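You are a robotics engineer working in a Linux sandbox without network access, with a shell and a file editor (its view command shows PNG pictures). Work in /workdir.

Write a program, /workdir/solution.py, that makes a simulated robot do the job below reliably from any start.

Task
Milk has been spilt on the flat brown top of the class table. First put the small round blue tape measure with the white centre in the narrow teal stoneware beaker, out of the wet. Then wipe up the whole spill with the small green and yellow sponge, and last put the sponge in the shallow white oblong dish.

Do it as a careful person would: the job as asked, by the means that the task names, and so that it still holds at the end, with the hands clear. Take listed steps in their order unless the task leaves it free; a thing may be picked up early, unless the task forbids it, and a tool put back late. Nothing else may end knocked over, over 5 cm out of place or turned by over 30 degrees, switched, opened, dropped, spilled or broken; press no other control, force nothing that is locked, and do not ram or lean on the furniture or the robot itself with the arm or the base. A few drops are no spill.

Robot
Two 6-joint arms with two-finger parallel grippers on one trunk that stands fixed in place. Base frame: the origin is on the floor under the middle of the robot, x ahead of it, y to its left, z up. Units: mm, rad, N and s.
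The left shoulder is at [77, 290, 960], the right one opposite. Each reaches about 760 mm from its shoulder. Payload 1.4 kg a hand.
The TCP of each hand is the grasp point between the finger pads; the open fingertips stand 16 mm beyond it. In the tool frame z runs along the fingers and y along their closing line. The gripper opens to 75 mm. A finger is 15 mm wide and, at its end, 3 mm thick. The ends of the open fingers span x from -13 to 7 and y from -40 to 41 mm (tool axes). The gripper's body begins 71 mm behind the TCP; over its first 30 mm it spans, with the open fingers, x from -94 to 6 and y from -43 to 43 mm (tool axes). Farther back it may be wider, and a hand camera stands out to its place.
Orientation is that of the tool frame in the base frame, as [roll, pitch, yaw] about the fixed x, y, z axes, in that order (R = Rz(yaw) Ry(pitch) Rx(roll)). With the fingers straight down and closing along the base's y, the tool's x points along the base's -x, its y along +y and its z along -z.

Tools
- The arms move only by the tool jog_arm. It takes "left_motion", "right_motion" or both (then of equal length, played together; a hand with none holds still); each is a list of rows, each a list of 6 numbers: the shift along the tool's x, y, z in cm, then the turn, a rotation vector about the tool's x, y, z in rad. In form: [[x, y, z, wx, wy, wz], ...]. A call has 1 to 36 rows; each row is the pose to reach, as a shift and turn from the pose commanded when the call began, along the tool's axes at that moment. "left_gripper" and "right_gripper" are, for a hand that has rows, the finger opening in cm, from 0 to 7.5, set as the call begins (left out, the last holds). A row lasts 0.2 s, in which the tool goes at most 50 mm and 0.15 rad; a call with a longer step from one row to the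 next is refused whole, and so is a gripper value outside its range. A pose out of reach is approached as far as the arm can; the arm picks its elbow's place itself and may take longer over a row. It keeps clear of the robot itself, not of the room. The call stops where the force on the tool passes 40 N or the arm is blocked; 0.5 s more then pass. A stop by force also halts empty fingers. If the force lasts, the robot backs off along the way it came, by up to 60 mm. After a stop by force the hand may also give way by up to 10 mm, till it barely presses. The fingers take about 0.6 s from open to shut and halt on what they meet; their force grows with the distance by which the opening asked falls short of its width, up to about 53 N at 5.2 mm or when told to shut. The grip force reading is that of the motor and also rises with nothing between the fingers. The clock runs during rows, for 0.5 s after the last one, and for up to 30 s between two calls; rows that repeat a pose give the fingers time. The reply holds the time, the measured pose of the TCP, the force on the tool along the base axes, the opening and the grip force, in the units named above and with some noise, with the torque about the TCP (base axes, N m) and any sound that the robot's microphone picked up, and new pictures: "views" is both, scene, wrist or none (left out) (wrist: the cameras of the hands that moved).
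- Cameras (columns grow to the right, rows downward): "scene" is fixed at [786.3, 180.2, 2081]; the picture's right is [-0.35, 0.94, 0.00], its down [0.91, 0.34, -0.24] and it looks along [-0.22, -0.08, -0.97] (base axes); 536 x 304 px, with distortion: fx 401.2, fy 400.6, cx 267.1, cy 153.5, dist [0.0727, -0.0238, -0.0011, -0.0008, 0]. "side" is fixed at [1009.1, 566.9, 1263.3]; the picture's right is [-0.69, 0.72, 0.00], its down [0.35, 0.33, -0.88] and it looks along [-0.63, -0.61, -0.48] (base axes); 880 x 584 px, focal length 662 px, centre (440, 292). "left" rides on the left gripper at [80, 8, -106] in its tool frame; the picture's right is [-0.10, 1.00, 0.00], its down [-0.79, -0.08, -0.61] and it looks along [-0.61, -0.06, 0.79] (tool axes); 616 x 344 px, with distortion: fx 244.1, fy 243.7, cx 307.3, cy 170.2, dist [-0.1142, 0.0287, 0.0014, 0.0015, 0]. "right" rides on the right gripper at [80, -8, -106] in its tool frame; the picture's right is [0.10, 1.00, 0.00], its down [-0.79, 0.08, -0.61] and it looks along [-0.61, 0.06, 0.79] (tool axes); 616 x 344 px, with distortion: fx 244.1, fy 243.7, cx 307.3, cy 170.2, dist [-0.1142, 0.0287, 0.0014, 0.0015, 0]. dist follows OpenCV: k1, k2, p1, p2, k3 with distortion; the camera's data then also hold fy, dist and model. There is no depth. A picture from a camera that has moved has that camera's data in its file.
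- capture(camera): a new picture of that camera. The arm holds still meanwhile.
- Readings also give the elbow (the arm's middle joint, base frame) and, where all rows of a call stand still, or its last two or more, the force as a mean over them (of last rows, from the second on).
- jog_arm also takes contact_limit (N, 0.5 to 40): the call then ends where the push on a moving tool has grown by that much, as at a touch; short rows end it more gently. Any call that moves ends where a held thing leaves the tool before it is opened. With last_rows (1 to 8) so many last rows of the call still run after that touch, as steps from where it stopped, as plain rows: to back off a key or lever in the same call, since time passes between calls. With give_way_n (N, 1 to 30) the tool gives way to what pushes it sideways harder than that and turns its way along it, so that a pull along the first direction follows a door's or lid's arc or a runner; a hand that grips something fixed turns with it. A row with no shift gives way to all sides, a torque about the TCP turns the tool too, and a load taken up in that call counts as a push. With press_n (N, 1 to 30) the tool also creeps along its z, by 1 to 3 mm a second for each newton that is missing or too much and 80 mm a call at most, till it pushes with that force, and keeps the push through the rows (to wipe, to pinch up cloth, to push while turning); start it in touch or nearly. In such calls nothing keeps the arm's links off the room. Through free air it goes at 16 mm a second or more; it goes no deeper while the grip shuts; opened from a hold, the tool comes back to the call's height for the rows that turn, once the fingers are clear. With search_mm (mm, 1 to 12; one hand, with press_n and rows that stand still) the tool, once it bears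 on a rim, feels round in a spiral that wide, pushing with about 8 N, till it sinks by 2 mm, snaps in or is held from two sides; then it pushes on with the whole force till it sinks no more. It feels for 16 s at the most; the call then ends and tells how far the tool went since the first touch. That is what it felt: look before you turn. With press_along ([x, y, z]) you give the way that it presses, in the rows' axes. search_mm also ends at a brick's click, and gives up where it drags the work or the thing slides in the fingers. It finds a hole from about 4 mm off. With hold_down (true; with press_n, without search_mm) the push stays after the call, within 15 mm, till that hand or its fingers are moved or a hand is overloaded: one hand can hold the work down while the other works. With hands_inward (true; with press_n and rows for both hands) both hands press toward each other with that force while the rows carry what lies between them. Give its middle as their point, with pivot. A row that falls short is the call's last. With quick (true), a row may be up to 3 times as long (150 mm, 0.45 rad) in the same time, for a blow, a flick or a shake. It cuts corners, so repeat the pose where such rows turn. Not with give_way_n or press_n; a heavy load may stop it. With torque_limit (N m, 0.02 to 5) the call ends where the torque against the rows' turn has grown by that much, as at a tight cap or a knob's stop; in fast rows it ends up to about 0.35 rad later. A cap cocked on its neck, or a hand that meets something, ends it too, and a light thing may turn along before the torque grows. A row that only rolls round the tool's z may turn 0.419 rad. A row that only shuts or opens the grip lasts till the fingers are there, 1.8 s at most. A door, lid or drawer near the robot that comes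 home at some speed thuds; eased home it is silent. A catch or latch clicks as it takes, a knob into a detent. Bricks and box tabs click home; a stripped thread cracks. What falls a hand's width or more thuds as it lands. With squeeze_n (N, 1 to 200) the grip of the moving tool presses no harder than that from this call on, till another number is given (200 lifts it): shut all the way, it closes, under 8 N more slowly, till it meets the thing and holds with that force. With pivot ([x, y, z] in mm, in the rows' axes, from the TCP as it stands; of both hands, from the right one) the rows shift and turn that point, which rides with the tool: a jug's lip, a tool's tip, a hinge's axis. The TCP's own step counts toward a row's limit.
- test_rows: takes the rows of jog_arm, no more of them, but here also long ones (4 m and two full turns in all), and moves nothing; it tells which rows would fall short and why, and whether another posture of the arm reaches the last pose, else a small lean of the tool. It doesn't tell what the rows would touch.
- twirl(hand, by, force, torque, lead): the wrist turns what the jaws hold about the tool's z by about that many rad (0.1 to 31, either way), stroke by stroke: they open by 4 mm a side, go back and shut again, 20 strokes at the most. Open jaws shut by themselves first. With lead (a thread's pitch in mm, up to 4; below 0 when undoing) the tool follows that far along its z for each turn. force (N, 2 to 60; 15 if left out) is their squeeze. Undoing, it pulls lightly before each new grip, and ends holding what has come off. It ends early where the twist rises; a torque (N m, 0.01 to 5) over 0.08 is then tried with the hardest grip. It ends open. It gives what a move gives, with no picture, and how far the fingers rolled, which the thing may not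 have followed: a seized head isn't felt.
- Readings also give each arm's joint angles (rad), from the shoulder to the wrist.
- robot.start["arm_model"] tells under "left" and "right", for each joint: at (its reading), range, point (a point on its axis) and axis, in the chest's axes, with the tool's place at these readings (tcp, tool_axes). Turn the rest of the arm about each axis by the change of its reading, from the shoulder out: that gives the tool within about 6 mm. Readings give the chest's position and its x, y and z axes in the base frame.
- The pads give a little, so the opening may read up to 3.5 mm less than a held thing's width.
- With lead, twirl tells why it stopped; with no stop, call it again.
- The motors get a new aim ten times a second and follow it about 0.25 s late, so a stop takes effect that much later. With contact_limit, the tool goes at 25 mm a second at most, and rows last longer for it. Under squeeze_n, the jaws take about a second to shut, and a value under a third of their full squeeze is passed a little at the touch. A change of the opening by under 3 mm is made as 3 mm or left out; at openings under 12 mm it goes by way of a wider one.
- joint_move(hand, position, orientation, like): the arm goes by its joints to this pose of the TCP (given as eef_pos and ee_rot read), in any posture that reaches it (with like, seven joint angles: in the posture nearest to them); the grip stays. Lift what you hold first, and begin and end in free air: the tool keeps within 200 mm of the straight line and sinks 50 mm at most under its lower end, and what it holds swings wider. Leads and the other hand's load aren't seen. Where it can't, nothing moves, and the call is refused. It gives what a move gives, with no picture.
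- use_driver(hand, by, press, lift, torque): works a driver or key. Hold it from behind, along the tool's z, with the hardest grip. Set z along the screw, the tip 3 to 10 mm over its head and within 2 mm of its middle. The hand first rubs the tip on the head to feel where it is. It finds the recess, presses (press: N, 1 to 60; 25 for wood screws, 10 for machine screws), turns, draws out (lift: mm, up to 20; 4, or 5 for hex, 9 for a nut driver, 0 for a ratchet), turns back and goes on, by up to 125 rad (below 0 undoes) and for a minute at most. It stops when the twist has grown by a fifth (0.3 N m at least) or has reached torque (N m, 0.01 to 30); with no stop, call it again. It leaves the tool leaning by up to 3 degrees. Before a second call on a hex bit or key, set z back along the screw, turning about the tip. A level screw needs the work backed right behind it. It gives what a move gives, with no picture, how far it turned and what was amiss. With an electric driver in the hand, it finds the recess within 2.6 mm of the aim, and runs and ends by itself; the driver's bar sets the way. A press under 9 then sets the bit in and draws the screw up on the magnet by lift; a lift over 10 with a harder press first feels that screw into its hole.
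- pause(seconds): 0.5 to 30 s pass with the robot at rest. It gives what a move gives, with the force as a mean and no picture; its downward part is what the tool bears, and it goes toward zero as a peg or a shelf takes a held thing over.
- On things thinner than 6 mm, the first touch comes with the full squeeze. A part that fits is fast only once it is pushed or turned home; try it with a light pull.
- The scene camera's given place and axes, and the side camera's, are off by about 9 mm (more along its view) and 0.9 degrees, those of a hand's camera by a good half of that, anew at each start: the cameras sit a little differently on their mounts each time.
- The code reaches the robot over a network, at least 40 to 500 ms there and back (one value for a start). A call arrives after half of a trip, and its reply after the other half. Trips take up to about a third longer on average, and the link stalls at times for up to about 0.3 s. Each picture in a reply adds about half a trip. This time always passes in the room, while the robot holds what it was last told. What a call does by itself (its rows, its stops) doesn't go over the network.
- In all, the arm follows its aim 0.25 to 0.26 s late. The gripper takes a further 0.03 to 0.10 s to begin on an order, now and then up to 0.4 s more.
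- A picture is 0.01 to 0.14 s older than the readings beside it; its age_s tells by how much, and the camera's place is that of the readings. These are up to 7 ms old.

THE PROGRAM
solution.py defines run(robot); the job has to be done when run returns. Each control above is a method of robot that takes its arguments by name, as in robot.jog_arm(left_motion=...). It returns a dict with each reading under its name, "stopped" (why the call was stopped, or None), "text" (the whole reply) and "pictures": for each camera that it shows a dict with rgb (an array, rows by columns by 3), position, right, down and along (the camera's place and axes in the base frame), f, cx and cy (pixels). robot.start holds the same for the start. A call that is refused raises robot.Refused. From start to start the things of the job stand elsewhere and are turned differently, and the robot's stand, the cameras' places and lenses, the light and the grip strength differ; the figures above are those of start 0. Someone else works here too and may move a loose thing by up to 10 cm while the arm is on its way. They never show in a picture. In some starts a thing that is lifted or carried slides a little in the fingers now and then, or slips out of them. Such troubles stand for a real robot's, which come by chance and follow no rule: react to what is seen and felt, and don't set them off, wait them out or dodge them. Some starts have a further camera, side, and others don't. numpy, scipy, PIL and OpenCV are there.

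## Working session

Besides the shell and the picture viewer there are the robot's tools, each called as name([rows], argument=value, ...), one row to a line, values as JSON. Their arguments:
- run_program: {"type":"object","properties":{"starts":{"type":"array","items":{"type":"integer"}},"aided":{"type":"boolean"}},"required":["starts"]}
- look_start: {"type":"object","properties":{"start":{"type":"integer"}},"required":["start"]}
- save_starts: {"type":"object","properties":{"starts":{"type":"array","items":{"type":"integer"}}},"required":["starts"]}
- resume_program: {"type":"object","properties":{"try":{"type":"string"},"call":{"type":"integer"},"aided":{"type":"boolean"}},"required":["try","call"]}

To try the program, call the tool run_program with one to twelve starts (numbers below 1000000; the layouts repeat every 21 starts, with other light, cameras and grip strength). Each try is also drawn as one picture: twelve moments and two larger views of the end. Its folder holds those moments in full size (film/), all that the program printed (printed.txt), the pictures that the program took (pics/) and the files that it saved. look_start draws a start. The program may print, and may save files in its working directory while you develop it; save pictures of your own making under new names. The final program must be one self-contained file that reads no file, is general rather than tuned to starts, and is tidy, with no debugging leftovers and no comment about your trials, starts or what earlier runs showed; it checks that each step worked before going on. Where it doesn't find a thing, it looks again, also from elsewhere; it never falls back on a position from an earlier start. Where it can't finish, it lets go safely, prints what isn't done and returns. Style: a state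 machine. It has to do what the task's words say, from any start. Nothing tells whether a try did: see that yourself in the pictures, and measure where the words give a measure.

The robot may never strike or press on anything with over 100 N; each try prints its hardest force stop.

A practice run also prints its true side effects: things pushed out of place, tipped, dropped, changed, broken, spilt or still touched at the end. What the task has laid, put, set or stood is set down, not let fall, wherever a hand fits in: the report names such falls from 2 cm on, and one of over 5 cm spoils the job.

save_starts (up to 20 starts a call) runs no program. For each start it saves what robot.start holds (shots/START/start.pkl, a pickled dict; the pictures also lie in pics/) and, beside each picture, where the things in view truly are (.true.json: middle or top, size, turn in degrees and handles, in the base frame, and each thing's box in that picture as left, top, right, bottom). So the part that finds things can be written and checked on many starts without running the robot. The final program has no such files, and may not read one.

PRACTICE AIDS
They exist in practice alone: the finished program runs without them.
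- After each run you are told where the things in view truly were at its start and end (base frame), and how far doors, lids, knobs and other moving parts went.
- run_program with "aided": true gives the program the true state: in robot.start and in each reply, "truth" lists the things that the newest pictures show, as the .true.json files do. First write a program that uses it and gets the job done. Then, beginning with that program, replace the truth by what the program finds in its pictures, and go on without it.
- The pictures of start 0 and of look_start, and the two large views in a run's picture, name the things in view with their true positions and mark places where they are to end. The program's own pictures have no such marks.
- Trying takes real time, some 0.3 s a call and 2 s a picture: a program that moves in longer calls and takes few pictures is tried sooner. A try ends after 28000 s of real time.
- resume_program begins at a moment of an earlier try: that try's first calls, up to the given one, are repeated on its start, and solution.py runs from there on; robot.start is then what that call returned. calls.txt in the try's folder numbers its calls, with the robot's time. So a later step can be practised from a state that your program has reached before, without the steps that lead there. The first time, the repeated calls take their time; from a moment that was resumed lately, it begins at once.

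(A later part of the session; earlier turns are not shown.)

View /workdir/dev/s1016.png

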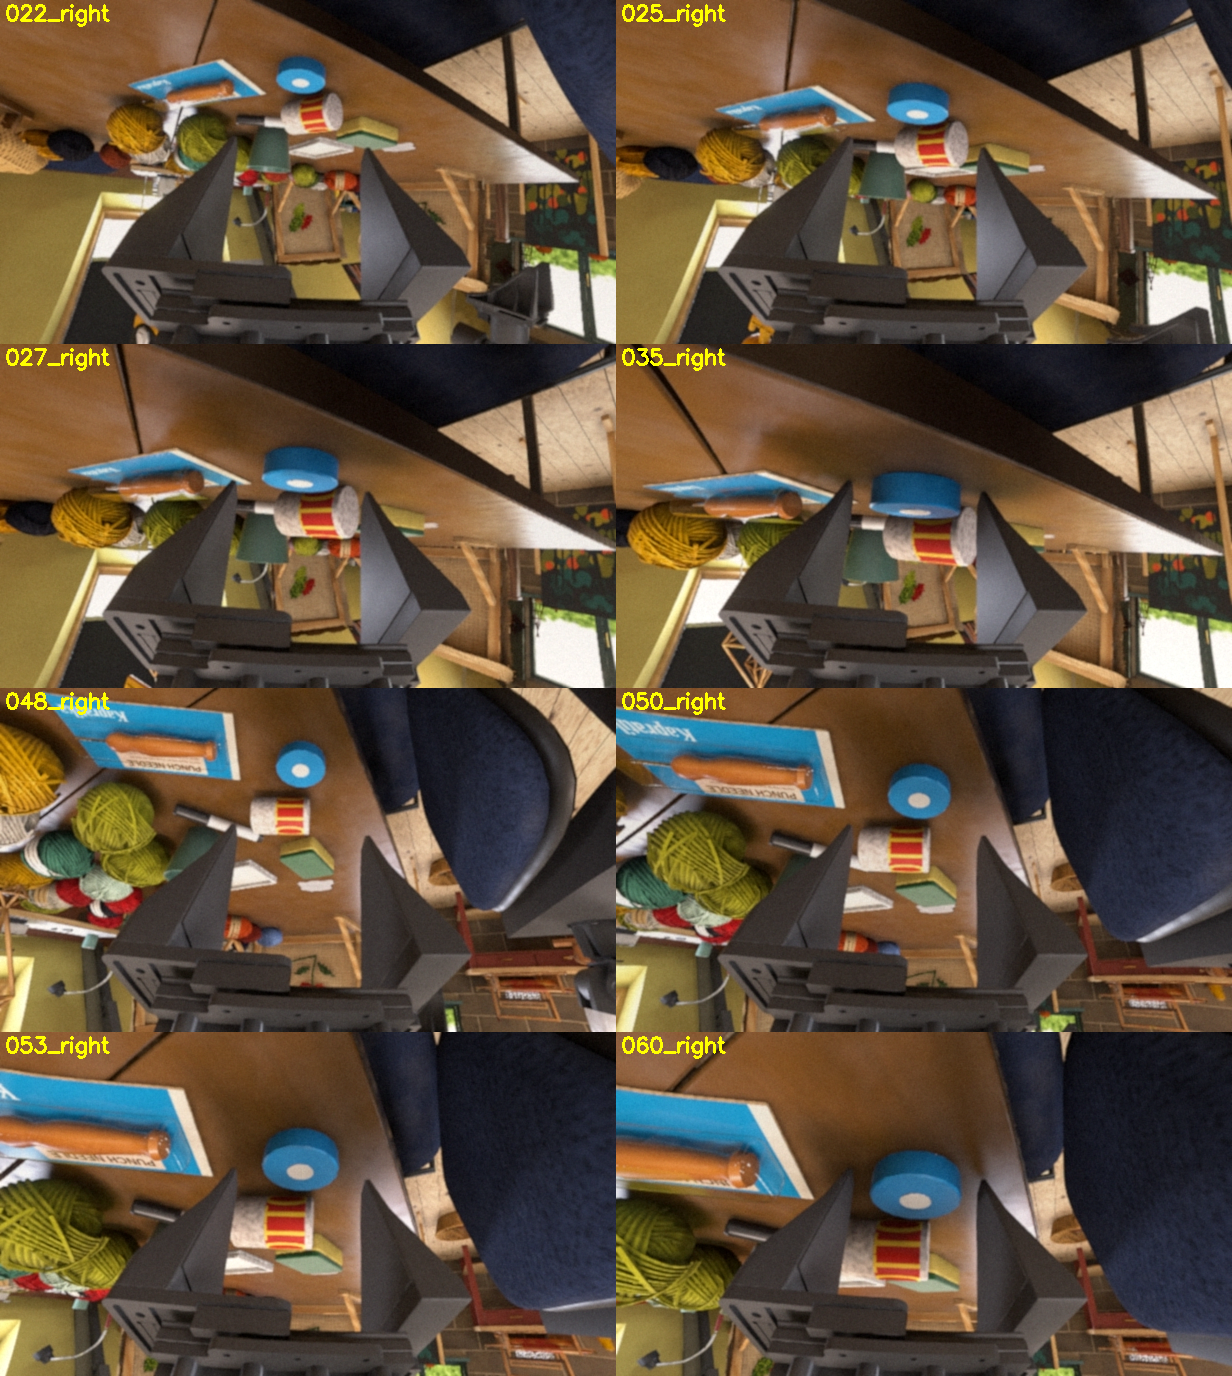

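```bash
cd /workdir && sed -n 255,305p solution.py; echo ......; sed -n 648,684p solution.py; echo ......; sed -n 718,1018p solution.py
```

```text
class Fingers:
    """The two wedge-shaped fingers at one opening, in the tool's frame."""
    Z = np.array([13, 10, 4, -4, -14, -26, -38, -50.0])
    BACK = 6.8
    FRONT = np.array([-2, -6.1, -12, -18.8, -25.1, -32.7, -40.8, -50.6])
    THICKNESS = np.array([1.9, 3, 3.9, 5.5, 7.2, 12.2, 17.3, 22.3])
    glossy = False

    def __init__(self, gap):
        self.gap = gap

    def ridges(self, side):
        """The long edges of one finger: outer back, inner front, inner back and outer front."""
        inner = np.full(len(self.Z), side * self.gap / 2)
        outer, back = inner + side * self.THICKNESS, np.full(len(self.Z), self.BACK)
        return [np.c_[x, y, self.Z] for x, y in
                ((back, outer), (self.FRONT, inner), (back, inner), (self.FRONT, outer))]

    @staticmethod
    def contrast(rgb):
        red, green, blue = np.moveaxis(log_colour(rgb), -1, 0)
        bright = np.maximum(log_colour(rgb).max(axis=-1) - np.log(70), 0)
        return -np.minimum(abs(red - green - 0.06) + abs(blue - green + 0.03) + bright, 0.7)

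    @staticmethod
    def in_front(pose):
        return True

    def outline(self, picture, pose):
        points, ways = [], []
        for side in (-1, 1):
            outer, inner = self.ridges(side)[:2]
            for ridge, sense in ((outer, side), (inner[1:-1], -side)):
                for share in (0.25, 0.75):
                    points += list(ridge[:-1] + share * np.diff(ridge, axis=0))
                    ways += list(sense * np.diff(ridge, axis=0))
            points.append([self.BACK - 1, side * (self.gap / 2 + 1.5), self.Z[0] + 1])
            ways.append([0, 1, 0])
        return np.array(points), np.array(ways, float)

    def points(self):
        """Points along all the long edges of both fingers."""
        ridges = np.array([self.ridges(side) for side in (-1, 1)]).reshape(8, -1, 3)
        return np.concatenate([ridges, (ridges[:, 1:] + ridges[:, :-1]) / 2], axis=1).reshape(-1, 3)

    def parts(self):
        """Convex pieces that cover what the hand's own camera sees of the hand."""
        rail = list(product((-60, 8), (-75, 75), (-56, -80)))
        return [np.array(rail, float)] + [np.vstack(self.ridges(side)) for side in (-1, 1)]


......
        return seen

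    def forget(self, name):
        self.anchors.pop(name, None)
        self.holders.pop(name, None)

    def vacant(self, points, own, milk):
        """Which points lie in no known thing and have bare table behind them in some picture."""
        free = np.zeros(len(points), bool)
        for picture in self.recent:
            clear = picture.bare | picture.masks.get(own, False)
            if milk is not None:
                puddle = np.c_[milk, np.full(len(milk), self.table)]
                clear |= picture.silhouette(transform(inv(self.camera(picture)), puddle), 3) > 0
            pixels = self.pixels(picture, points[~free])
            column, row = pixels.round().astype(int).clip(0, np.subtract(clear.shape[::-1], 1)).T
            free[~free] = picture.shows(pixels) & clear[row, column]
        for name in self.anchors:
            if name != own and not self.holders[name]:
                bounds = SHAPES[name].corners.max(axis=0)
                free &= (abs(transform(inv(self.pose(name)), points)) > bounds).any(axis=1)
        return free

    def clearance(self, poses, body, own=None, milk=None, cell=4.0):
        """How far a body in each of these poses keeps from all things but own and the milk."""
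        points = np.array([transform(pose, body) for pose in poses])
        low, high = points.min(axis=(0, 1)) - 40, points.max(axis=(0, 1)) + 40
        low[2], high[2] = self.table + cell, min(high[2], self.table + CLUTTER_HEIGHT)
        grid = np.stack(np.meshgrid(*map(np.arange, low, high, [cell] * 3), indexing='ij'), axis=3)
        free = self.vacant(grid.reshape(-1, 3), own, milk).reshape(grid.shape[:3])
        free = ndimage.grey_closing(free, 2)
        free[[0, -1]] = free[:, [0, -1]] = False
        distances = ndimage.map_coordinates(cell * ndimage.distance_transform_edt(free),
                                            ((points - low) / cell).T, order=1, mode='nearest').T
        return np.min(distances + np.maximum(points[..., 2] - high[2], 0), axis=1)

    def puddles(self, picture):
......
# ---------------------------------------------------------------- the arms

class Setback(Exception):
    """A step went wrong in a way that another attempt may mend."""


class Arm:
    """One arm, moved to true poses in spite of its soft and sticky joints."""
    FRICTION = radians([0.17, 0.65, 0.35, 0.25, 0.4, 0.3])        # by which each joint trails
    STIFFNESS = 1000 * np.array([75.0, 70, 70, 11, 11, 9])        # N mm / rad
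    ELBOW, LEAST_BEND = 2, 0.65                                   # keeps it from stretching out
    GRIPS = {'tape': (25, 47, 57), 'sponge': (15, EMPTY, 66)}     # squeeze, and range of opening

    def __init__(self, robot, world, hand):
        self.robot, self.world, self.hand = robot, world, hand
        self.chain, self.side = world.chains[hand], 1 if hand == 'left' else -1
        self.reading = Reading.of(robot.start, hand, self.chain)
        self.command = self.reading.tool
        self.lead = np.zeros(6)     # by how much the joints' commands are ahead of them
        self.adrift = False         # a stop has left the commanded pose uncertain
        self.load = None

    @property
    def pose(self):
        return self.world.tool(self.reading)

    def heading(self, place):
        """Yaw of the line from the arm's base to a place."""
        return np.arctan2(*(place[:2] - self.chain.points[0, :2])[::-1])

    def joints_for(self, pose):
        offsets = self.world.part(f'{self.hand} joints')
        joints, miss = self.chain.solve(pose, self.chain.rest + offsets, offsets)
        return joints - offsets, miss

    def reaches(self, *poses):
        solutions = (self.joints_for(pose) for pose in poses)
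        return all(miss < 1 and joints[self.ELBOW] > self.LEAST_BEND for joints, miss in solutions)

    def send(self, poses, **options):
        """Play commanded poses, and check that nothing stopped the arm."""
        rows = [step_between(np.eye(4), inv(self.command) @ pose) * np.repeat([0.1, 1], 3)
                for pose in poses]
        reply = self.robot.jog_arm(**{f'{self.hand}_motion': np.array(rows).tolist()}, **options)
        self.reading = Reading.of(reply, self.hand, self.chain)
        self.command = poses[-1]
        if reply['stopped']:
            self.command, self.adrift = self.reading.tool, True
            raise Setback(f'the {self.hand} arm stopped: {reply["stopped"]}')
        return reply

    def reset_command(self):
        """Make the pose that the tool has its commanded one, by a move that names it outright."""
        tool, like = self.reading.tool, np.zeros(7)
        like[self.chain.used] = self.reading.joints
        angles = Rotation.from_matrix(tool[:3, :3]).as_euler('xyz')
        self.adrift = False
        reply = self.robot.joint_move(hand=self.hand, position=tool[:3, 3].tolist(),
                                      orientation=angles.tolist(), like=like.tolist())
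        self.command, self.reading = tool, Reading.of(reply, self.hand, self.chain)

    def move(self, pose, pace=30.0, press=0.0):
        """Go straight to a pose, leading each joint against its friction.

        With press, the joints are also wound up so far that the tool bears down with that force.
        """
        goal = self.joints_for(pose)[0]
        way = step_between(pose, self.pose)
        length = max(norm(way[:3]), 200 * norm(way[3:]))
        if length > 30 or press:
            before = self.joints_for(nudge(pose, way * min(30 / length, 1)))[0]
            lead = np.sign(goal - before) * self.FRICTION * 0.8
        else:
            sense = np.sign(goal - self.reading.joints)
            lead = sense * np.clip(sense * self.lead, 0.5 * self.FRICTION, 0.025)
        aimed = goal + lead - press * self.chain.jacobian(goal)[2] / self.STIFFNESS
        step = step_between(self.command, self.chain.pose(aimed))
        distance = max(norm(step[:3]), 300 * abs(goal - self.reading.joints).max())
        count = int(np.clip(np.ceil(max(distance / pace, norm(step[3:]) / 0.1)), 1, 33))
        shares = np.r_[np.arange(1, count), count - 0.3, count, count] / count
        self.send([nudge(self.command, share * step) for share in shares])
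        self.lead = lead if press else aimed - self.reading.joints
        if self.load and self.reading.gap < EMPTY:
            raise Setback(f'the {self.load} slipped out of the fingers')
        if norm(step_between(self.pose, pose)[:3]) > (60 if press else 35):
            raise Setback(f'the {self.hand} arm fell short')

    def settle(self, pose, pace=12.0, tolerance=1.5):
        """Go to a pose and correct until the tool is there; height counts half."""
        for _ in range(5):
            if norm(step_between(self.pose, pose)[:3] * (1, 1, 0.5)) < tolerance:
                break
            self.move(pose, pace)

    def descend(self, pose):
        """Come down to a pose in short moves, since sticky joints give way with a jerk."""
        for _ in range(4):
            height = self.pose[2, 3] - pose[2, 3]
            if height < 5:
                break
            self.move(raised(pose, height / 2 if height > 16 else 0), 5)

    def above_clutter(self, pose):
        return raised(pose, max(self.world.table + CLUTTER_HEIGHT + 30 - pose[2, 3], 0))

    def rise(self):
        """Come up into the free air over everything on the table."""
        if self.above_clutter(self.pose)[2, 3] > self.pose[2, 3] + 10:
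            self.move(self.above_clutter(self.pose), 20)
        if self.adrift:
            self.reset_command()

    def travel(self, pose):
        """Go to a pose by a way that passes over everything on the table."""
        self.rise()
        self.move(self.above_clutter(pose))
        if self.above_clutter(pose)[2, 3] > pose[2, 3] + 1:
            self.move(pose, 20)

    def park(self):
        home = aim((330, self.side * 330, self.world.table + 240), 0, 0)
        if norm(step_between(self.pose, home)[:3]) > 30:
            self.travel(home)

    def set_fingers(self, gap, squeeze=200.0):
        rows = 6 if gap == 0 else 3
        self.send([self.command] * rows, squeeze_n=squeeze, **{f'{self.hand}_gripper': gap / 10})

    def grip(self, name):
        """Shut the fingers as hard as suits this thing, and tell whether they have it."""
        squeeze, narrowest, widest = self.GRIPS[name]
        self.set_fingers(0, squeeze)
        return narrowest < self.reading.gap < widest

    def check_load(self):
        """Grip the load again; if it is gone, expect it on the table below."""
        if self.load and not self.grip(self.load) and self.reading.gap < EMPTY:
            name, self.load = self.load, None
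            pose = self.world.pose(name)
            self.world.place(name, upright(pose[:3, 3] * (1, 1, 0), yaw_of(pose)), FALLEN)
            self.world.fallen.add(name)

    def take(self, name):
        if not self.grip(name):
            self.set_fingers(OPEN)
            raise Setback(f'the fingers missed the {name}')
        held = inv(self.pose) @ self.world.pose(name)
        held = held @ upright((0, 0, 0), np.pi * (held[0, 0] > 0))    # its x away from the camera
        held[1, 3] = 0
        self.world.place(name, held, IN_HAND, holder=self)
        self.load = name

    def release(self, gap):
        """Open the fingers this far; the thing is then expected where it was held."""
        name, self.load = self.load, None
        self.world.place(name, raised(self.world.pose(name), -self.world.table), spread(6, 5))
        self.world.fallen.add(name)
        self.set_fingers(gap)

    def holding(self, pose):
        """The tool's pose at which its load has this pose."""
        return pose @ inv(self.world.relative(self.load))


# ---------------------------------------------------------------- planning

def tip_at(pose, height):
    """The same tool pose, shifted up or down till the fingers' lowest point is at this height."""
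    return raised(pose, height - transform(pose, Fingers(OPEN).points())[:, 2].min())


def best_grasp(world, arm, name, options):
    """Of (cost, pose) pairs, the pose within reach that is cheapest and has room for the hand."""
    costs, grasps = zip(*options)
    fingers = np.r_[Fingers(OPEN).points(), Fingers(2 * TAPE_RADIUS).points()]
    for part, weight in ((fingers[fingers[:, 2] > -30], 25), (np.r_[fingers, HAND_CAMERA], 8)):
        clearance = world.clearance(grasps, np.r_[part, part - (0, 0, 15)], own=name)
        costs = costs + weight * np.exp(-clearance / 10)
    for index in np.argsort(costs):
        grasp = grasps[index]
        if (transform(grasp, HAND_CAMERA)[:, 2].min() > world.table + 10
                and arm.reaches(grasp, backed_off(grasp, STANDOFFS[0]))):
            return grasp
    raise Setback(f'the {name} is out of reach')


def tape_grasp(world, arm):
    """Across the tape's round side, with the fingertips down at its foot."""
    middle = transform(world.pose('tape'), TAPE_MIDDLE)
    options = []
    for swing, pitch in product(range(-90, 91, 15), (15, 5, 25, 35, 45, 50)):
        pose = aim(middle, arm.heading(middle) + radians(swing), radians(pitch))
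        cost = abs(swing) / 20 + abs(pitch - 15) / 8
        options.append((cost, tip_at(pose @ frame((2, 0, -6)), middle[2] - TAPE_HEIGHT / 2 + 1)))
    return best_grasp(world, arm, 'tape', options)


def sponge_grasp(world, arm):
    """Across the sponge's width, leaning about as far as the reach to the dish will ask for."""
    sponge, options = world.pose('sponge'), []
    for flip, pitch in product((0, np.pi), (42, 46, 36, 30, 22)):
        facing = sponge @ upright((0, 0, 0), flip)
        outward = np.cos(yaw_of(facing) - arm.heading(sponge[:3, 3]))
        if outward > -0.2:
            cost = abs(pitch - 42) / 3 - 4 * outward
            options.append((cost, facing @ tip_at(aim((-4, 0, 0), 0, radians(pitch)), 11)))
    return best_grasp(world, arm, 'sponge', options)


def tape_release(world, arm, pitch):
    """Tool pose with the tape as deep in the beaker as leaves the fingers room to let go."""
    beaker, held = world.pose('beaker')[:3, 3], world.relative('tape')
    lean = aim((0, 0, 0), arm.heading(beaker), pitch) @ frame(-transform(held, TAPE_MIDDLE))
    fingers = Fingers(arm.reading.gap + LET_GO).points()
    points = transform(lean, np.r_[fingers, transform(held, SHAPES['tape'].corners)])
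    for depth in range(60, -11, -2):
        x, y, z = (points - (0, 0, depth)).T
        if ((z > 3) | (np.hypot(x, y) < BEAKER_MOUTH + BEAKER_TAPER * z - 2.5)).all():
            break
    return frame(beaker + (0, 0, BEAKER_HEIGHT + 2 - depth)) @ lean


def beaker_pitch(world, arm):
    """The least lean of the hand at which it reaches into the beaker."""
    for pitch in radians(range(15, 61, 2)):
        pose = tape_release(world, arm, pitch)
        if arm.reaches(pose, raised(pose, 20)):
            return pitch
    raise Setback('the beaker is out of reach')


def sponge_release(world, arm):
    """Tool pose with the sponge lengthwise on the dish's floor, as level as the reach allows."""
    dish = world.pose('dish')
    backward = np.cos(yaw_of(dish) - arm.heading(dish[:3, 3])) < 0
    dish = upright(dish[:3, 3], yaw_of(dish) + np.pi * backward)
    for tilt, short in product(radians(range(0, 19, 3)), (0, 6, 12)):
        near_end = frame((-short - SPONGE_LENGTH / 2, 0, DISH_FLOOR), turn([0, -tilt, 0]))
        pose = arm.holding(dish @ near_end @ frame((SPONGE_LENGTH / 2, 0, 0)))
        if arm.reaches(pose, raised(pose, 20)):
            return pose
    raise Setback('the dish is out of reach')


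def wiping_lanes(world, arm, milk):
    """Pairs of sponge poses: the ends of overlapping strokes across the milk, clear of things."""
    middle = np.r_[(milk.min(axis=0) + milk.max(axis=0)) / 2, world.table]
    patch = upright(middle, arm.heading(middle))
    flat = transform(inv(patch), np.c_[milk, np.full(len(milk), world.table)])
    (near, right, _), (far, left, _) = flat.min(axis=0), flat.max(axis=0)
    count = int(np.ceil((far - near) / 35))
    lanes = []
    for x in near + (np.arange(count) + 0.5) * (far - near) / count:
        stops = [patch @ frame((x, y, 0)) for y in np.arange(right - 20, left + 21, 4)]
        blocked = world.clearance(stops, sponge_outline(6), milk=milk) < 9
        runs = [list(run) for bad, run in groupby(range(len(stops)), blocked.item) if not bad]
        run = [stops[index] for index in max(runs, key=len, default=[])]
        if len(run) > 5 and arm.reaches(arm.holding(run[0]), arm.holding(run[-1])):
            lanes.append((run[-1], run[0]))
    if not lanes:
        raise Setback('there is no room to wipe')
    return lanes


def viewpoint(world, arm, spot, swing=0.0, side=0):
    """A tool pose within reach from which the hand's camera sees a spot on the table.

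    With side, the hand keeps to the left (1) or right (-1), so that its load hides nothing.
    """
    spot = np.r_[spot[:2], world.table + 20]
    offset = frame((40, 165 * side, -150) if side else (0, 0, -190))
    for pitch in radians(range(20 if arm.load else -10, 66, 5)):
        pose = arm.above_clutter(aim(spot, arm.heading(spot) + swing, pitch) @ offset)
        if arm.reaches(pose):
            return pose
    return None


def overlap(one, other):
    """Shared area of two convex outlines against that of the larger."""
    return cv2.intersectConvexConvex(one, other)[0] / max(map(cv2.contourArea, (one, other)))


# ---------------------------------------------------------------- the job

class State(Enum):
    SURVEY = auto()
    PICK_TAPE = auto()
    PUT_TAPE = auto()
    CHECK_TAPE = auto()
    FIND_SPILL = auto()
    PICK_SPONGE = auto()
    WIPE = auto()
    CHECK_SPILL = auto()
    PUT_SPONGE = auto()
    CHECK_SPONGE = auto()
    RECOVER = auto()
    GIVE_UP = auto()
    FINISH = auto()
```

```bash
cd /workdir && sed -n 1018,1314p solution.py; cat mk.sh; sed -n 1,60p dev/rp.py
```

```text
class Job:
    """The state machine: each state is the method of its name, which returns the next state."""
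    STEPS = {'tape': 'the tape measure is not in the beaker',
             'milk': 'the milk is not wiped up',
             'sponge': 'the sponge is not in the dish'}
    VISITS = 14     # to any one state, before the job is given up
    WIPES = 3

    def __init__(self, robot):
        start = robot.start
        chest = frame(start['chest position'], np.transpose(start['chest axes']))
        self.robot = robot
        self.world = World({hand: Chain(start['arm_model'][hand], chest) for hand in HANDS})
        self.arms = {hand: Arm(robot, self.world, hand) for hand in HANDS}
        self.arm = self.arms['right']    # the one at work
        self.milk = None                 # outline of the spill
        self.picked_at = None            # tool pose at which the load was taken up
        self.missed_at = dict.fromkeys(SHAPES, np.inf)    # where a close look missed a thing
        self.done = set()
        self.wipes = 0

    def run(self):
        state, visits = State.SURVEY, Counter()
        ending = {State.GIVE_UP: State.FINISH, State.FINISH: None}
        while state:
            visits[state] += 1
            if visits[state] > self.VISITS:
                state = State.GIVE_UP
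            try:
                state = getattr(self, state.name.lower())()
            except (Setback, self.robot.Refused, LinAlgError, cv2.error) as trouble:
                print(f'{state.name}: {trouble}')
                state = ending.get(state, State.RECOVER)
        for step, complaint in self.STEPS.items():
            if step not in self.done:
                print(f'Not done: {complaint}.')

    # ---- looking

    def look(self, *wanted):
        """Take a picture with the working hand; tell which things it shows."""
        arm = self.arm
        reply = arm.send([arm.command], views='wrist')
        return self.world.observe(Picture(arm.hand, reply, arm.reading), wanted)

    def look_down(self, *wanted):
        """The same with the camera over the scene."""
        return self.world.observe(Picture('scene', self.robot.capture(camera='scene')), wanted)

    def unknown(self):
        return [name for name in SHAPES if name not in self.world.anchors and name not in self.done]

    def park(self, but=None):
        for arm in self.arms.values():
            if arm is not but:
                arm.park()

    def work_at(self, *places):
        """Make the arm on the side of these places the working one, and park the other."""
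        self.arm = self.arms['left' if np.mean([place[1] for place in places]) > 0 else 'right']
        self.park(but=self.arm)

    def roam(self, near=None):
        """Bring the hand's camera to one viewpoint after another: round near, then all over."""
        arm = self.arm
        views = [((x, arm.side * y), 0, 0) for y, x in product((80, 250, -80, -250), (620, 470))]
        if near is not None:
            aside = arm.side if arm.load == 'sponge' else 0
            views = [(near, 0, aside), (near, 0.5, -aside), (near, -0.5, aside)] + views
        for spot, swing, side in views:
            pose = viewpoint(self.world, arm, spot, swing, side)
            if pose is not None:
                arm.travel(pose)
                yield

    def find(self, name):
        """Look for a thing from ever more places, and at last from above the scene."""
        near = self.world.pose(name)[:2, 3] if name in self.world.anchors else None
        for _ in self.roam(near):
            if name in self.look(*dict.fromkeys([name] + self.unknown())):
                return
        self.park()
        if name not in self.look_down(name):
            raise Setback(f'the {name} is not to be seen')

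    def place_of(self, name):
        if name not in self.world.anchors:
            self.find(name)
        return self.world.pose(name)[:3, 3]

    def confirm(self, name, pose, leeway):
        """Check that a thing is still about where it was when this pose for the tool was planned.

        One that is hard to make out from close by is trusted once it was found again in its place.
        """
        before = self.world.pose(name)
        if name not in self.look(name) and norm(before[:3, 3] - self.missed_at[name]) > 8:
            self.missed_at[name] = before[:3, 3]
            raise Setback(f'the {name} is not seen where it was')
        moved = self.world.pose(name) @ inv(before)
        if norm((moved @ pose - pose)[:2, 3]) > leeway:
            raise Setback(f'the {name} has moved')

    def pick(self, name, plan):
        """Close in on a thing along the fingers, looking at it on each stage, and lift it."""
        arm, world = self.arm, self.world
        self.find(name)
        grasp = inv(world.pose(name)) @ plan(world, arm)
        arm.travel(backed_off(world.pose(name) @ grasp, STANDOFFS[0]))
        for distance in STANDOFFS:
            pose = world.pose(name) @ grasp
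            arm.settle(backed_off(pose, distance), tolerance=1.5 + distance / 15)
            self.confirm(name, pose, 5 + distance / 6)
        arm.settle(world.pose(name) @ grasp, tolerance=2.5)
        self.picked_at = arm.pose
        arm.take(name)
        arm.rise()

    def set_down(self, pose):
        """Lower the load till the tool has this pose, and let go of it.

        The fingers draw straight up and shut: if they meet the thing, it has come along.
        """
        arm, name = self.arm, self.arm.load
        arm.settle(raised(pose, 14))
        arm.descend(pose)
        arm.release(OPEN)
        for _ in range(3):
            released = arm.pose
            for height in (15, 30, 45):
                arm.move(raised(released, height), 4)
            stuck = arm.grip(name)
            if stuck:
                arm.move(pose, 6)
            arm.set_fingers(OPEN)
            if not stuck:
                return
        raise Setback(f'the {name} sticks between the fingers')

    # ---- the states

    def survey(self):
        self.world.observe(Picture('scene', self.robot.start), self.unknown())
        for hand, arm in self.arms.items():
            self.world.observe(Picture(hand, self.robot.start, arm.reading), self.unknown())
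        self.park(but=self.arm)
        return State.PICK_TAPE

    def pick_tape(self):
        self.work_at(self.place_of('beaker'), self.place_of('tape'))
        self.pick('tape', tape_grasp)
        return State.PUT_TAPE

    def put_tape(self):
        arm, world = self.arm, self.world
        arm.travel(backed_off(tape_release(world, arm, beaker_pitch(world, arm)), 130))
        if 'beaker' not in self.look('beaker'):
            self.find('beaker')
            raise Setback('the beaker had moved')
        pitch = beaker_pitch(world, arm)
        arm.travel(backed_off(raised(tape_release(world, arm, pitch), 30), 30))
        self.confirm('beaker', arm.pose, 12)
        arm.settle(raised(tape_release(world, arm, pitch), 20), pace=6)
        self.confirm('beaker', arm.pose, 5)
        pose = tape_release(world, arm, pitch)
        arm.descend(pose)
        self.confirm('beaker', pose, 5)
        arm.release(arm.reading.gap + LET_GO)
        world.forget('tape')
        arm.set_fingers(40)
        arm.move(raised(pose, 25), 10)
        arm.move(backed_off(arm.pose, 60))
        arm.set_fingers(OPEN)
        return State.CHECK_TAPE

    def check_tape(self):
        """The tape is in the beaker if its blue shows in the mouth from above."""
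        world = self.world
        self.place_of('beaker')
        self.park()
        self.look_down('tape', 'beaker')
        picture = world.recent[-1]
        mouth = transform(world.pose('beaker'), ring(BEAKER_MOUTH, BEAKER_HEIGHT))
        mouth = picture.silhouette(transform(inv(world.camera(picture)), mouth)) > 0
        blue = blueness(picture.red, picture.blue, picture.light) > 0.12
        if np.sum(blue & mouth) <= 0.1 * np.sum(mouth):
            return State.PICK_TAPE
        world.forget('tape')
        self.done.add('tape')
        return State.FIND_SPILL

    def find_spill(self):
        """The spill is a white patch that lies flat: two viewpoints put it on the same place."""
        world = self.world
        self.work_at(self.place_of('sponge'), self.place_of('dish'))
        self.look_down()
        self.look()
        earlier = world.recent[-2:]
        first = [outline for picture in earlier for outline in world.puddles(picture)[:1]]
        for _ in self.roam(max(first, key=cv2.contourArea).mean(axis=0) if first else None):
            self.look('dish')
            for outline in world.puddles(world.recent[-1])[:1]:
                others = [other for picture in earlier for other in world.puddles(picture)]
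                if any(overlap(outline, other) > 0.7 for other in others):
                    self.milk = outline
                    return State.PICK_SPONGE
            earlier.append(world.recent[-1])
        raise Setback('the spill is not to be seen')

    def pick_sponge(self):
        self.work_at(self.place_of('sponge'), self.place_of('dish'), self.milk.mean(axis=0))
        self.pick('sponge', sponge_grasp)
        return State.PUT_SPONGE if self.wiping_is_over() else State.CHECK_SPILL

    def wiping_is_over(self):
        return 'milk' in self.done or self.wipes == self.WIPES

    def wipe(self):
        arm = self.arm
        lanes = wiping_lanes(self.world, arm, self.milk)
        start = arm.holding(lanes[0][0])
        arm.travel(raised(start, 25))
        arm.move(start, 8, press=WIPING_FORCE)
        drag = np.zeros((2, 3))
        for lane in lanes + lanes[::-1]:
            for end in (1, 0):
                pose = arm.holding(lane[end])
                arm.move(frame(drag[end]) @ pose, 12, press=WIPING_FORCE)
                drag[end, :2] = np.clip(drag[end] + 0.7 * (pose - arm.pose)[:3, 3], -25, 25)[:2]
        arm.move(raised(start, 25), 12)
        self.wipes += 1
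        return State.CHECK_SPILL

    def check_spill(self):
        pictures = []
        for side in (-self.arm.side, self.arm.side):
            pose = viewpoint(self.world, self.arm, self.milk.mean(axis=0), side=side)
            if pose is not None:
                self.arm.travel(pose)
                self.look()
                pictures.append(self.world.recent[-1])
        if self.world.film(pictures, self.milk) < 40 and self.wipes:
            self.done.add('milk')
        return State.PUT_SPONGE if self.wiping_is_over() else State.WIPE

    def put_sponge(self):
        arm, world = self.arm, self.world
        self.find('dish')
        arm.travel(backed_off(raised(sponge_release(world, arm), 70), 30))
        self.confirm('dish', arm.pose, 12)
        self.set_down(sponge_release(world, arm))
        return State.CHECK_SPONGE

    def check_sponge(self):
        next(self.roam(self.place_of('dish')), None)
        seen = self.look('sponge', 'dish')
        self.park()
        seen |= self.look_down('sponge', 'dish')
        for name in ('sponge', 'dish'):
            if name not in seen:
                self.find(name)
        on_dish = inv(self.world.pose('dish')) @ self.world.pose('sponge')
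        foot = transform(on_dish, sponge_outline(0))
        if (abs(foot[:, :2]) > np.divide(DISH_INSIDE, 2) + 3).any():
            raise Setback('the sponge does not lie inside the dish')
        self.done.add('sponge')
        return State.FINISH

    def recover(self):
        """See what the hand still has, get it clear, and go on with the first step not done."""
        arm = self.arm
        arm.check_load()
        arm.rise()
        if not arm.load and arm.reading.gap < OPEN - 3:
            arm.set_fingers(OPEN)
        if 'tape' not in self.done:
            return State.PUT_TAPE if arm.load else State.CHECK_TAPE
        if self.milk is None:
            return State.FIND_SPILL
        if not arm.load:
            return State.PICK_SPONGE
        return State.PUT_SPONGE if self.wiping_is_over() else State.CHECK_SPILL

    def give_up(self):
        """Set a load down again where it was taken up."""
        if self.arm.load:
            self.arm.travel(raised(self.picked_at, 20))
            self.set_down(self.picked_at)
        return State.FINISH

    def finish(self):
        self.park()


def run(robot):
    Job(robot).run()
#!/bin/bash
cd /workdir; cat src/p1.py src/p2.py src/p3.py src/p4.py > dev/sol.py
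if [ "$1" = pure ]; then cp dev/sol.py solution.py; else cat dev/sol.py dev/wrap.py > solution.py; fi
python3 -m py_compile solution.py && rm -rf __pycache__
"""replay a recorded try open-loop, with a trace: rp.py RUN [first last]"""
import sys,glob,pickle,time
sys.path.insert(0,'/workdir/dev')
import sol
from sol import *
np.set_printoptions(precision=1,suppress=True,linewidth=220)
NM={'tape':'tape measure','beaker':'stoneware beaker','sponge':'sponge','dish':'wool soap dish'}
class End(BaseException): pass
class Fake:
    class Refused(Exception): pass
    def __init__(s,log): s.log=log;s.start=log[0][2];s.i=0;s.T={};s.note(s.start);s.dev=0
    def note(s,r):
        s.fresh={t['name']:t for t in r.get('truth',[])} if r.get('pictures') else {};s.T.update(s.fresh)
    def __getattr__(s,n):
        def f(**k):
            s.i+=1
            if s.i>=len(s.log) or s.log[s.i][0]!=n: raise End
            _,k0,r=s.log[s.i]
            if set(k0)!=set(k): print('DIVERGED at',s.i,set(k0),set(k));raise End
            if isinstance(r,str): raise s.Refused(r)
            s.note(r);return r
        return f
def replay(run,lo=0,hi=9999,moves=True,quiet=False,hook=None):
    f=glob.glob(f'/workdir/runs/{run}/calls.pkl')[0];R=Fake(pickle.load(open(f,'rb')));job=Job(R);w=job.world;last={}
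    P=lambda *a:(not quiet) and lo<=R.i<=hi and print(f'{R.i:3d}',*a)
    def wrap(o,n,g): f0=getattr(o,n);setattr(o,n,lambda *a,**k:g(f0,*a,**k))
    s0=World.sight
    def sight(self,p,n,margin=None):
        sg=s0(self,p,n,margin)
        if margin is None or (sg and (not last.get(n) or sg.support>last[n].support)): last[n]=sg
        return sg
    World.sight=sight
    def obs(f0,p,wanted=()):
        last.clear();seen=f0(p,wanted);out='';p.call=R.i;p.sightings=dict(last);p.seen=seen
        for n in SHAPES:
            sg=last.get(n)
            if not sg and n not in wanted: continue
            s=f"{sg.visible:.1f}/{sg.support:.2f}/{sg.colour:.1f}" if sg else '-';e=''
            if n in seen and NM[n] in R.T:
                t=R.T[NM[n]];e=transform(w.pose(n),(0,0,{'tape':8,'beaker':43,'sponge':16,'dish':6}[n]))-t.get('centre',t.get('top'))
            out+=f" |{n[:2].upper() if n in seen else n[:2]} {s} {e}"
        P('   look',p.camera[0],out)
        if hook: hook(job,R,p)
        return seen
    wrap(w,'observe',obs)
    def mv(a):
        def g(f0,pose,pace=30.,press=0.):
            try: f0(pose,pace,press)
            finally:
                e=step_between(pose,a.pose);z=pose[:3,2]
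                if moves: P(f"{R.log[min(R.i,len(R.log)-1)][2].get('time',0):5.1f}",a.hand[0],pose[:3,3].round(),f'y{np.degrees(np.arctan2(-pose[0,1],pose[1,1])):.0f} p{np.degrees(np.arccos(-z[2])):.0f}','err',e[:3],np.degrees(e[3:]).round(),'gap',a.reading.gap,f'press {press}' if press else '')
        return g
    for a in job.arms.values(): wrap(a,'move',mv(a))
    for st in State: wrap(job,st.name.lower(),lambda f0,n=st.name:(P('==',n),f0())[1])
    def film(f0,*a): v=f0(*a);P('   film',v);return v
    wrap(w,'film',film)
    try: job.run()
    except End: pass
    finally: World.sight=s0
    return job,R
```

```bash
cd /workdir && grep -n -B2 -A4 "HAND_CAMERA =" solution.py; cat dev/wrap.py; sed -n 60,100p dev/rp.py; cat dev/ed.py | head -30; cat dev/sum.py | head -40; ls runs | sed 's/_start.*//' | uniq -c | tr '\n' ' '; ls runs/*/calls.pkl | wc -l; ls runs/025_start1016/film
```

```text
328-
329-
330:HAND_CAMERA = np.array(list(product((65, 95), (-22, 22), (-92, -122))), float)    # its corners
331-TAPE_RADIUS, TAPE_HEIGHT = 26.2, 16.0
332-TAPE_MIDDLE = (0, 0, TAPE_HEIGHT / 2)
333-BEAKER_HEIGHT, BEAKER_MOUTH, BEAKER_TAPER = 85.2, 37.5, 0.16
334-SPONGE_LENGTH, SPONGE_WIDTH, SPONGE_HEIGHT = 94.3, 64.1, 32.0


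import pickle as _pk
_run = run
class _Rec:
    def __init__(s, r): s.r = r; s.start = r.start; s.Refused = r.Refused; s.log = [('start', {}, r.start)]
    def __getattr__(s, n):
        def f(**k):
            try: rep = getattr(s.r, n)(**k)
            except s.r.Refused as e:
                s.log.append((n, k, str(e))); raise
            s.log.append((n, k, rep)); return rep
        return f
def run(robot):
    r = _Rec(robot)
    try: _run(r)
    finally:
        _pk.dump(r.log, open('calls.pkl', 'wb')); print(len(r.log), 'calls', r.log[-1][2].get('time') if isinstance(r.log[-1][2], dict) else '')
    return job,R
if __name__=='__main__':
    a=[x for x in sys.argv[2:] if x!='-m'];replay(sys.argv[1],*map(int,a),moves='-m' not in sys.argv)
def sub(f,a,b):
    f='/workdir/src/'+f+'.py';s=open(f).read();assert s.count(a)==1,(f,a,s.count(a));open(f,'w').write(s.replace(a,b))
def between(f,a,b,new):
    """replace from the start of a up to (not including) b"""
    f='/workdir/src/'+f+'.py';s=open(f).read();assert s.count(a)==1,(f,a,s.count(a));i=s.index(a);j=s.index(b,i+1) if b else len(s);open(f,'w').write(s[:i]+new+s[j:])
"""per run: truth-based events. sum.py RUNPREFIX"""
import functools;print=functools.partial(print,end='')
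import sys,glob,pickle,numpy as np
np.set_printoptions(precision=0,suppress=True,linewidth=200)
NM={'tape':'tape measure','beaker':'stoneware beaker','sponge':'sponge','dish':'wool soap dish'}
for d in sorted(glob.glob(f'/workdir/runs/{sys.argv[1]}*')):
    try: L=pickle.load(open(d+'/calls.pkl','rb'))
    except Exception as e: print(d,e);continue
    print('\n##',d.split('/')[-1],len(L),end='')
    last={};lastrel={}
    for i,(n,k,r) in enumerate(L):
        if isinstance(r,str): print(' |',i,'REFUSED',r[:150]);continue
        if r.get('stopped'): print(' |',i,'STOP',r['stopped'][:150])
        for s,nm in NM.items():
            t=[x for x in r.get('truth',[]) if x['name']==nm]
            if not t: continue
            t=t[0];p=np.array(t.get('top') if s=='dish' else t['centre'],float) if (s!='dish' or 'top' in t) else None
            if p is None: continue
            h={'tape':'right','sponge':'left'}.get(s)
            if h and h+'_eef_pos' not in r: continue
            held=h and 12<r[h+'_finger_gap']<{'tape':53.5,'sponge':45}[s] and np.linalg.norm(p-r[h+'_eef_pos'])<45
            if held:
                from scipy.spatial.transform import Rotation as Ro
                rel=Ro.from_euler('xyz',r[h+'_ee_rot']).inv().apply(p-r[h+'_eef_pos'])
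                if s in lastrel and np.linalg.norm((rel-lastrel[s])*(1,0,1))>(5 if s=='tape' else 11): print(' |',i,s,'slid',rel-lastrel[s],'gap',r[h+'_finger_gap'])
                lastrel[s]=rel
            else:
                if s in lastrel: print(' |',i,s,'released at',p,'from',last[s]);del lastrel[s]
                elif s in last and np.linalg.norm(p-last[s])>2.5: print(' |',i,s,'moved',last[s],'->',p)
            last[s]=p
      1 003       1 004       1 005       1 006       8 007       1 008       1 009       3 010       1 011       2 012       1 013       2 014       6 015       6 016      12 017       4 018       6 019       1 020       6 021      12 022       6 023      12 024      12 025 65
00_0s.png
01_24s.png
02_39s.png
03_64s.png
04_79s.png
05_103s.png
06_122s.png
07_141s.png
08_172s.png
09_217s.png
10_254s.png
11_291s.png
```

```bash
cd /workdir && ./mk.sh && echo built
```

```text
built
```

run_program(starts=[1016], aided=true)

```text
start 1016: the program ran to its end; ended at 222 s after 97 calls; force stops 0; side effects: none; picture: runs/026_start1016/film.png
truly, at the start (base frame, mm): tape measure middle [396.0, -168.0, 748.0], turned -60.0 degrees; stoneware beaker middle [650.0, -50.0, 783.0], turned 0.0 degrees; sponge middle [510.0, 70.0, 756.0]; wool soap dish top [710.0, 100.0, 746.0], turned 0.0 degrees; cotton reel middle [479.0, -67.0, 763.0], turned -25.0 degrees; punch needle pack middle [552.0, -211.0, 752.0], turned -35.0 degrees; marker pen middle [585.0, -73.0, 749.0], turned -60.0 degrees
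truly, at the end (base frame, mm): tape measure middle [649.0, -50.0, 758.0], turned -43.0 degrees; stoneware beaker middle [649.0, -50.0, 783.0], turned -1.0 degrees; sponge middle [709.0, 96.0, 762.0]; wool soap dish top [710.0, 100.0, 746.0], turned 0.0 degrees; punch needle pack middle [552.0, -211.0, 752.0], turned -35.0 degrees; cotton reel middle [479.0, -67.0, 763.0], turned -25.0 degrees; yarn ball middle [699.0, -285.0, 780.0], turned -15.0 degrees; yarn ball middle [674.0, -175.0, 780.0], turned 10.0 degrees; marker pen middle [585.0, -73.0, 749.0], turned -60.0 degrees
truly, parts that move: straw mobile turns from -90 (shut) to 90 (open) degrees: 0 at the start, 0 to 0 on the way, 0 at the end
98 calls None
```

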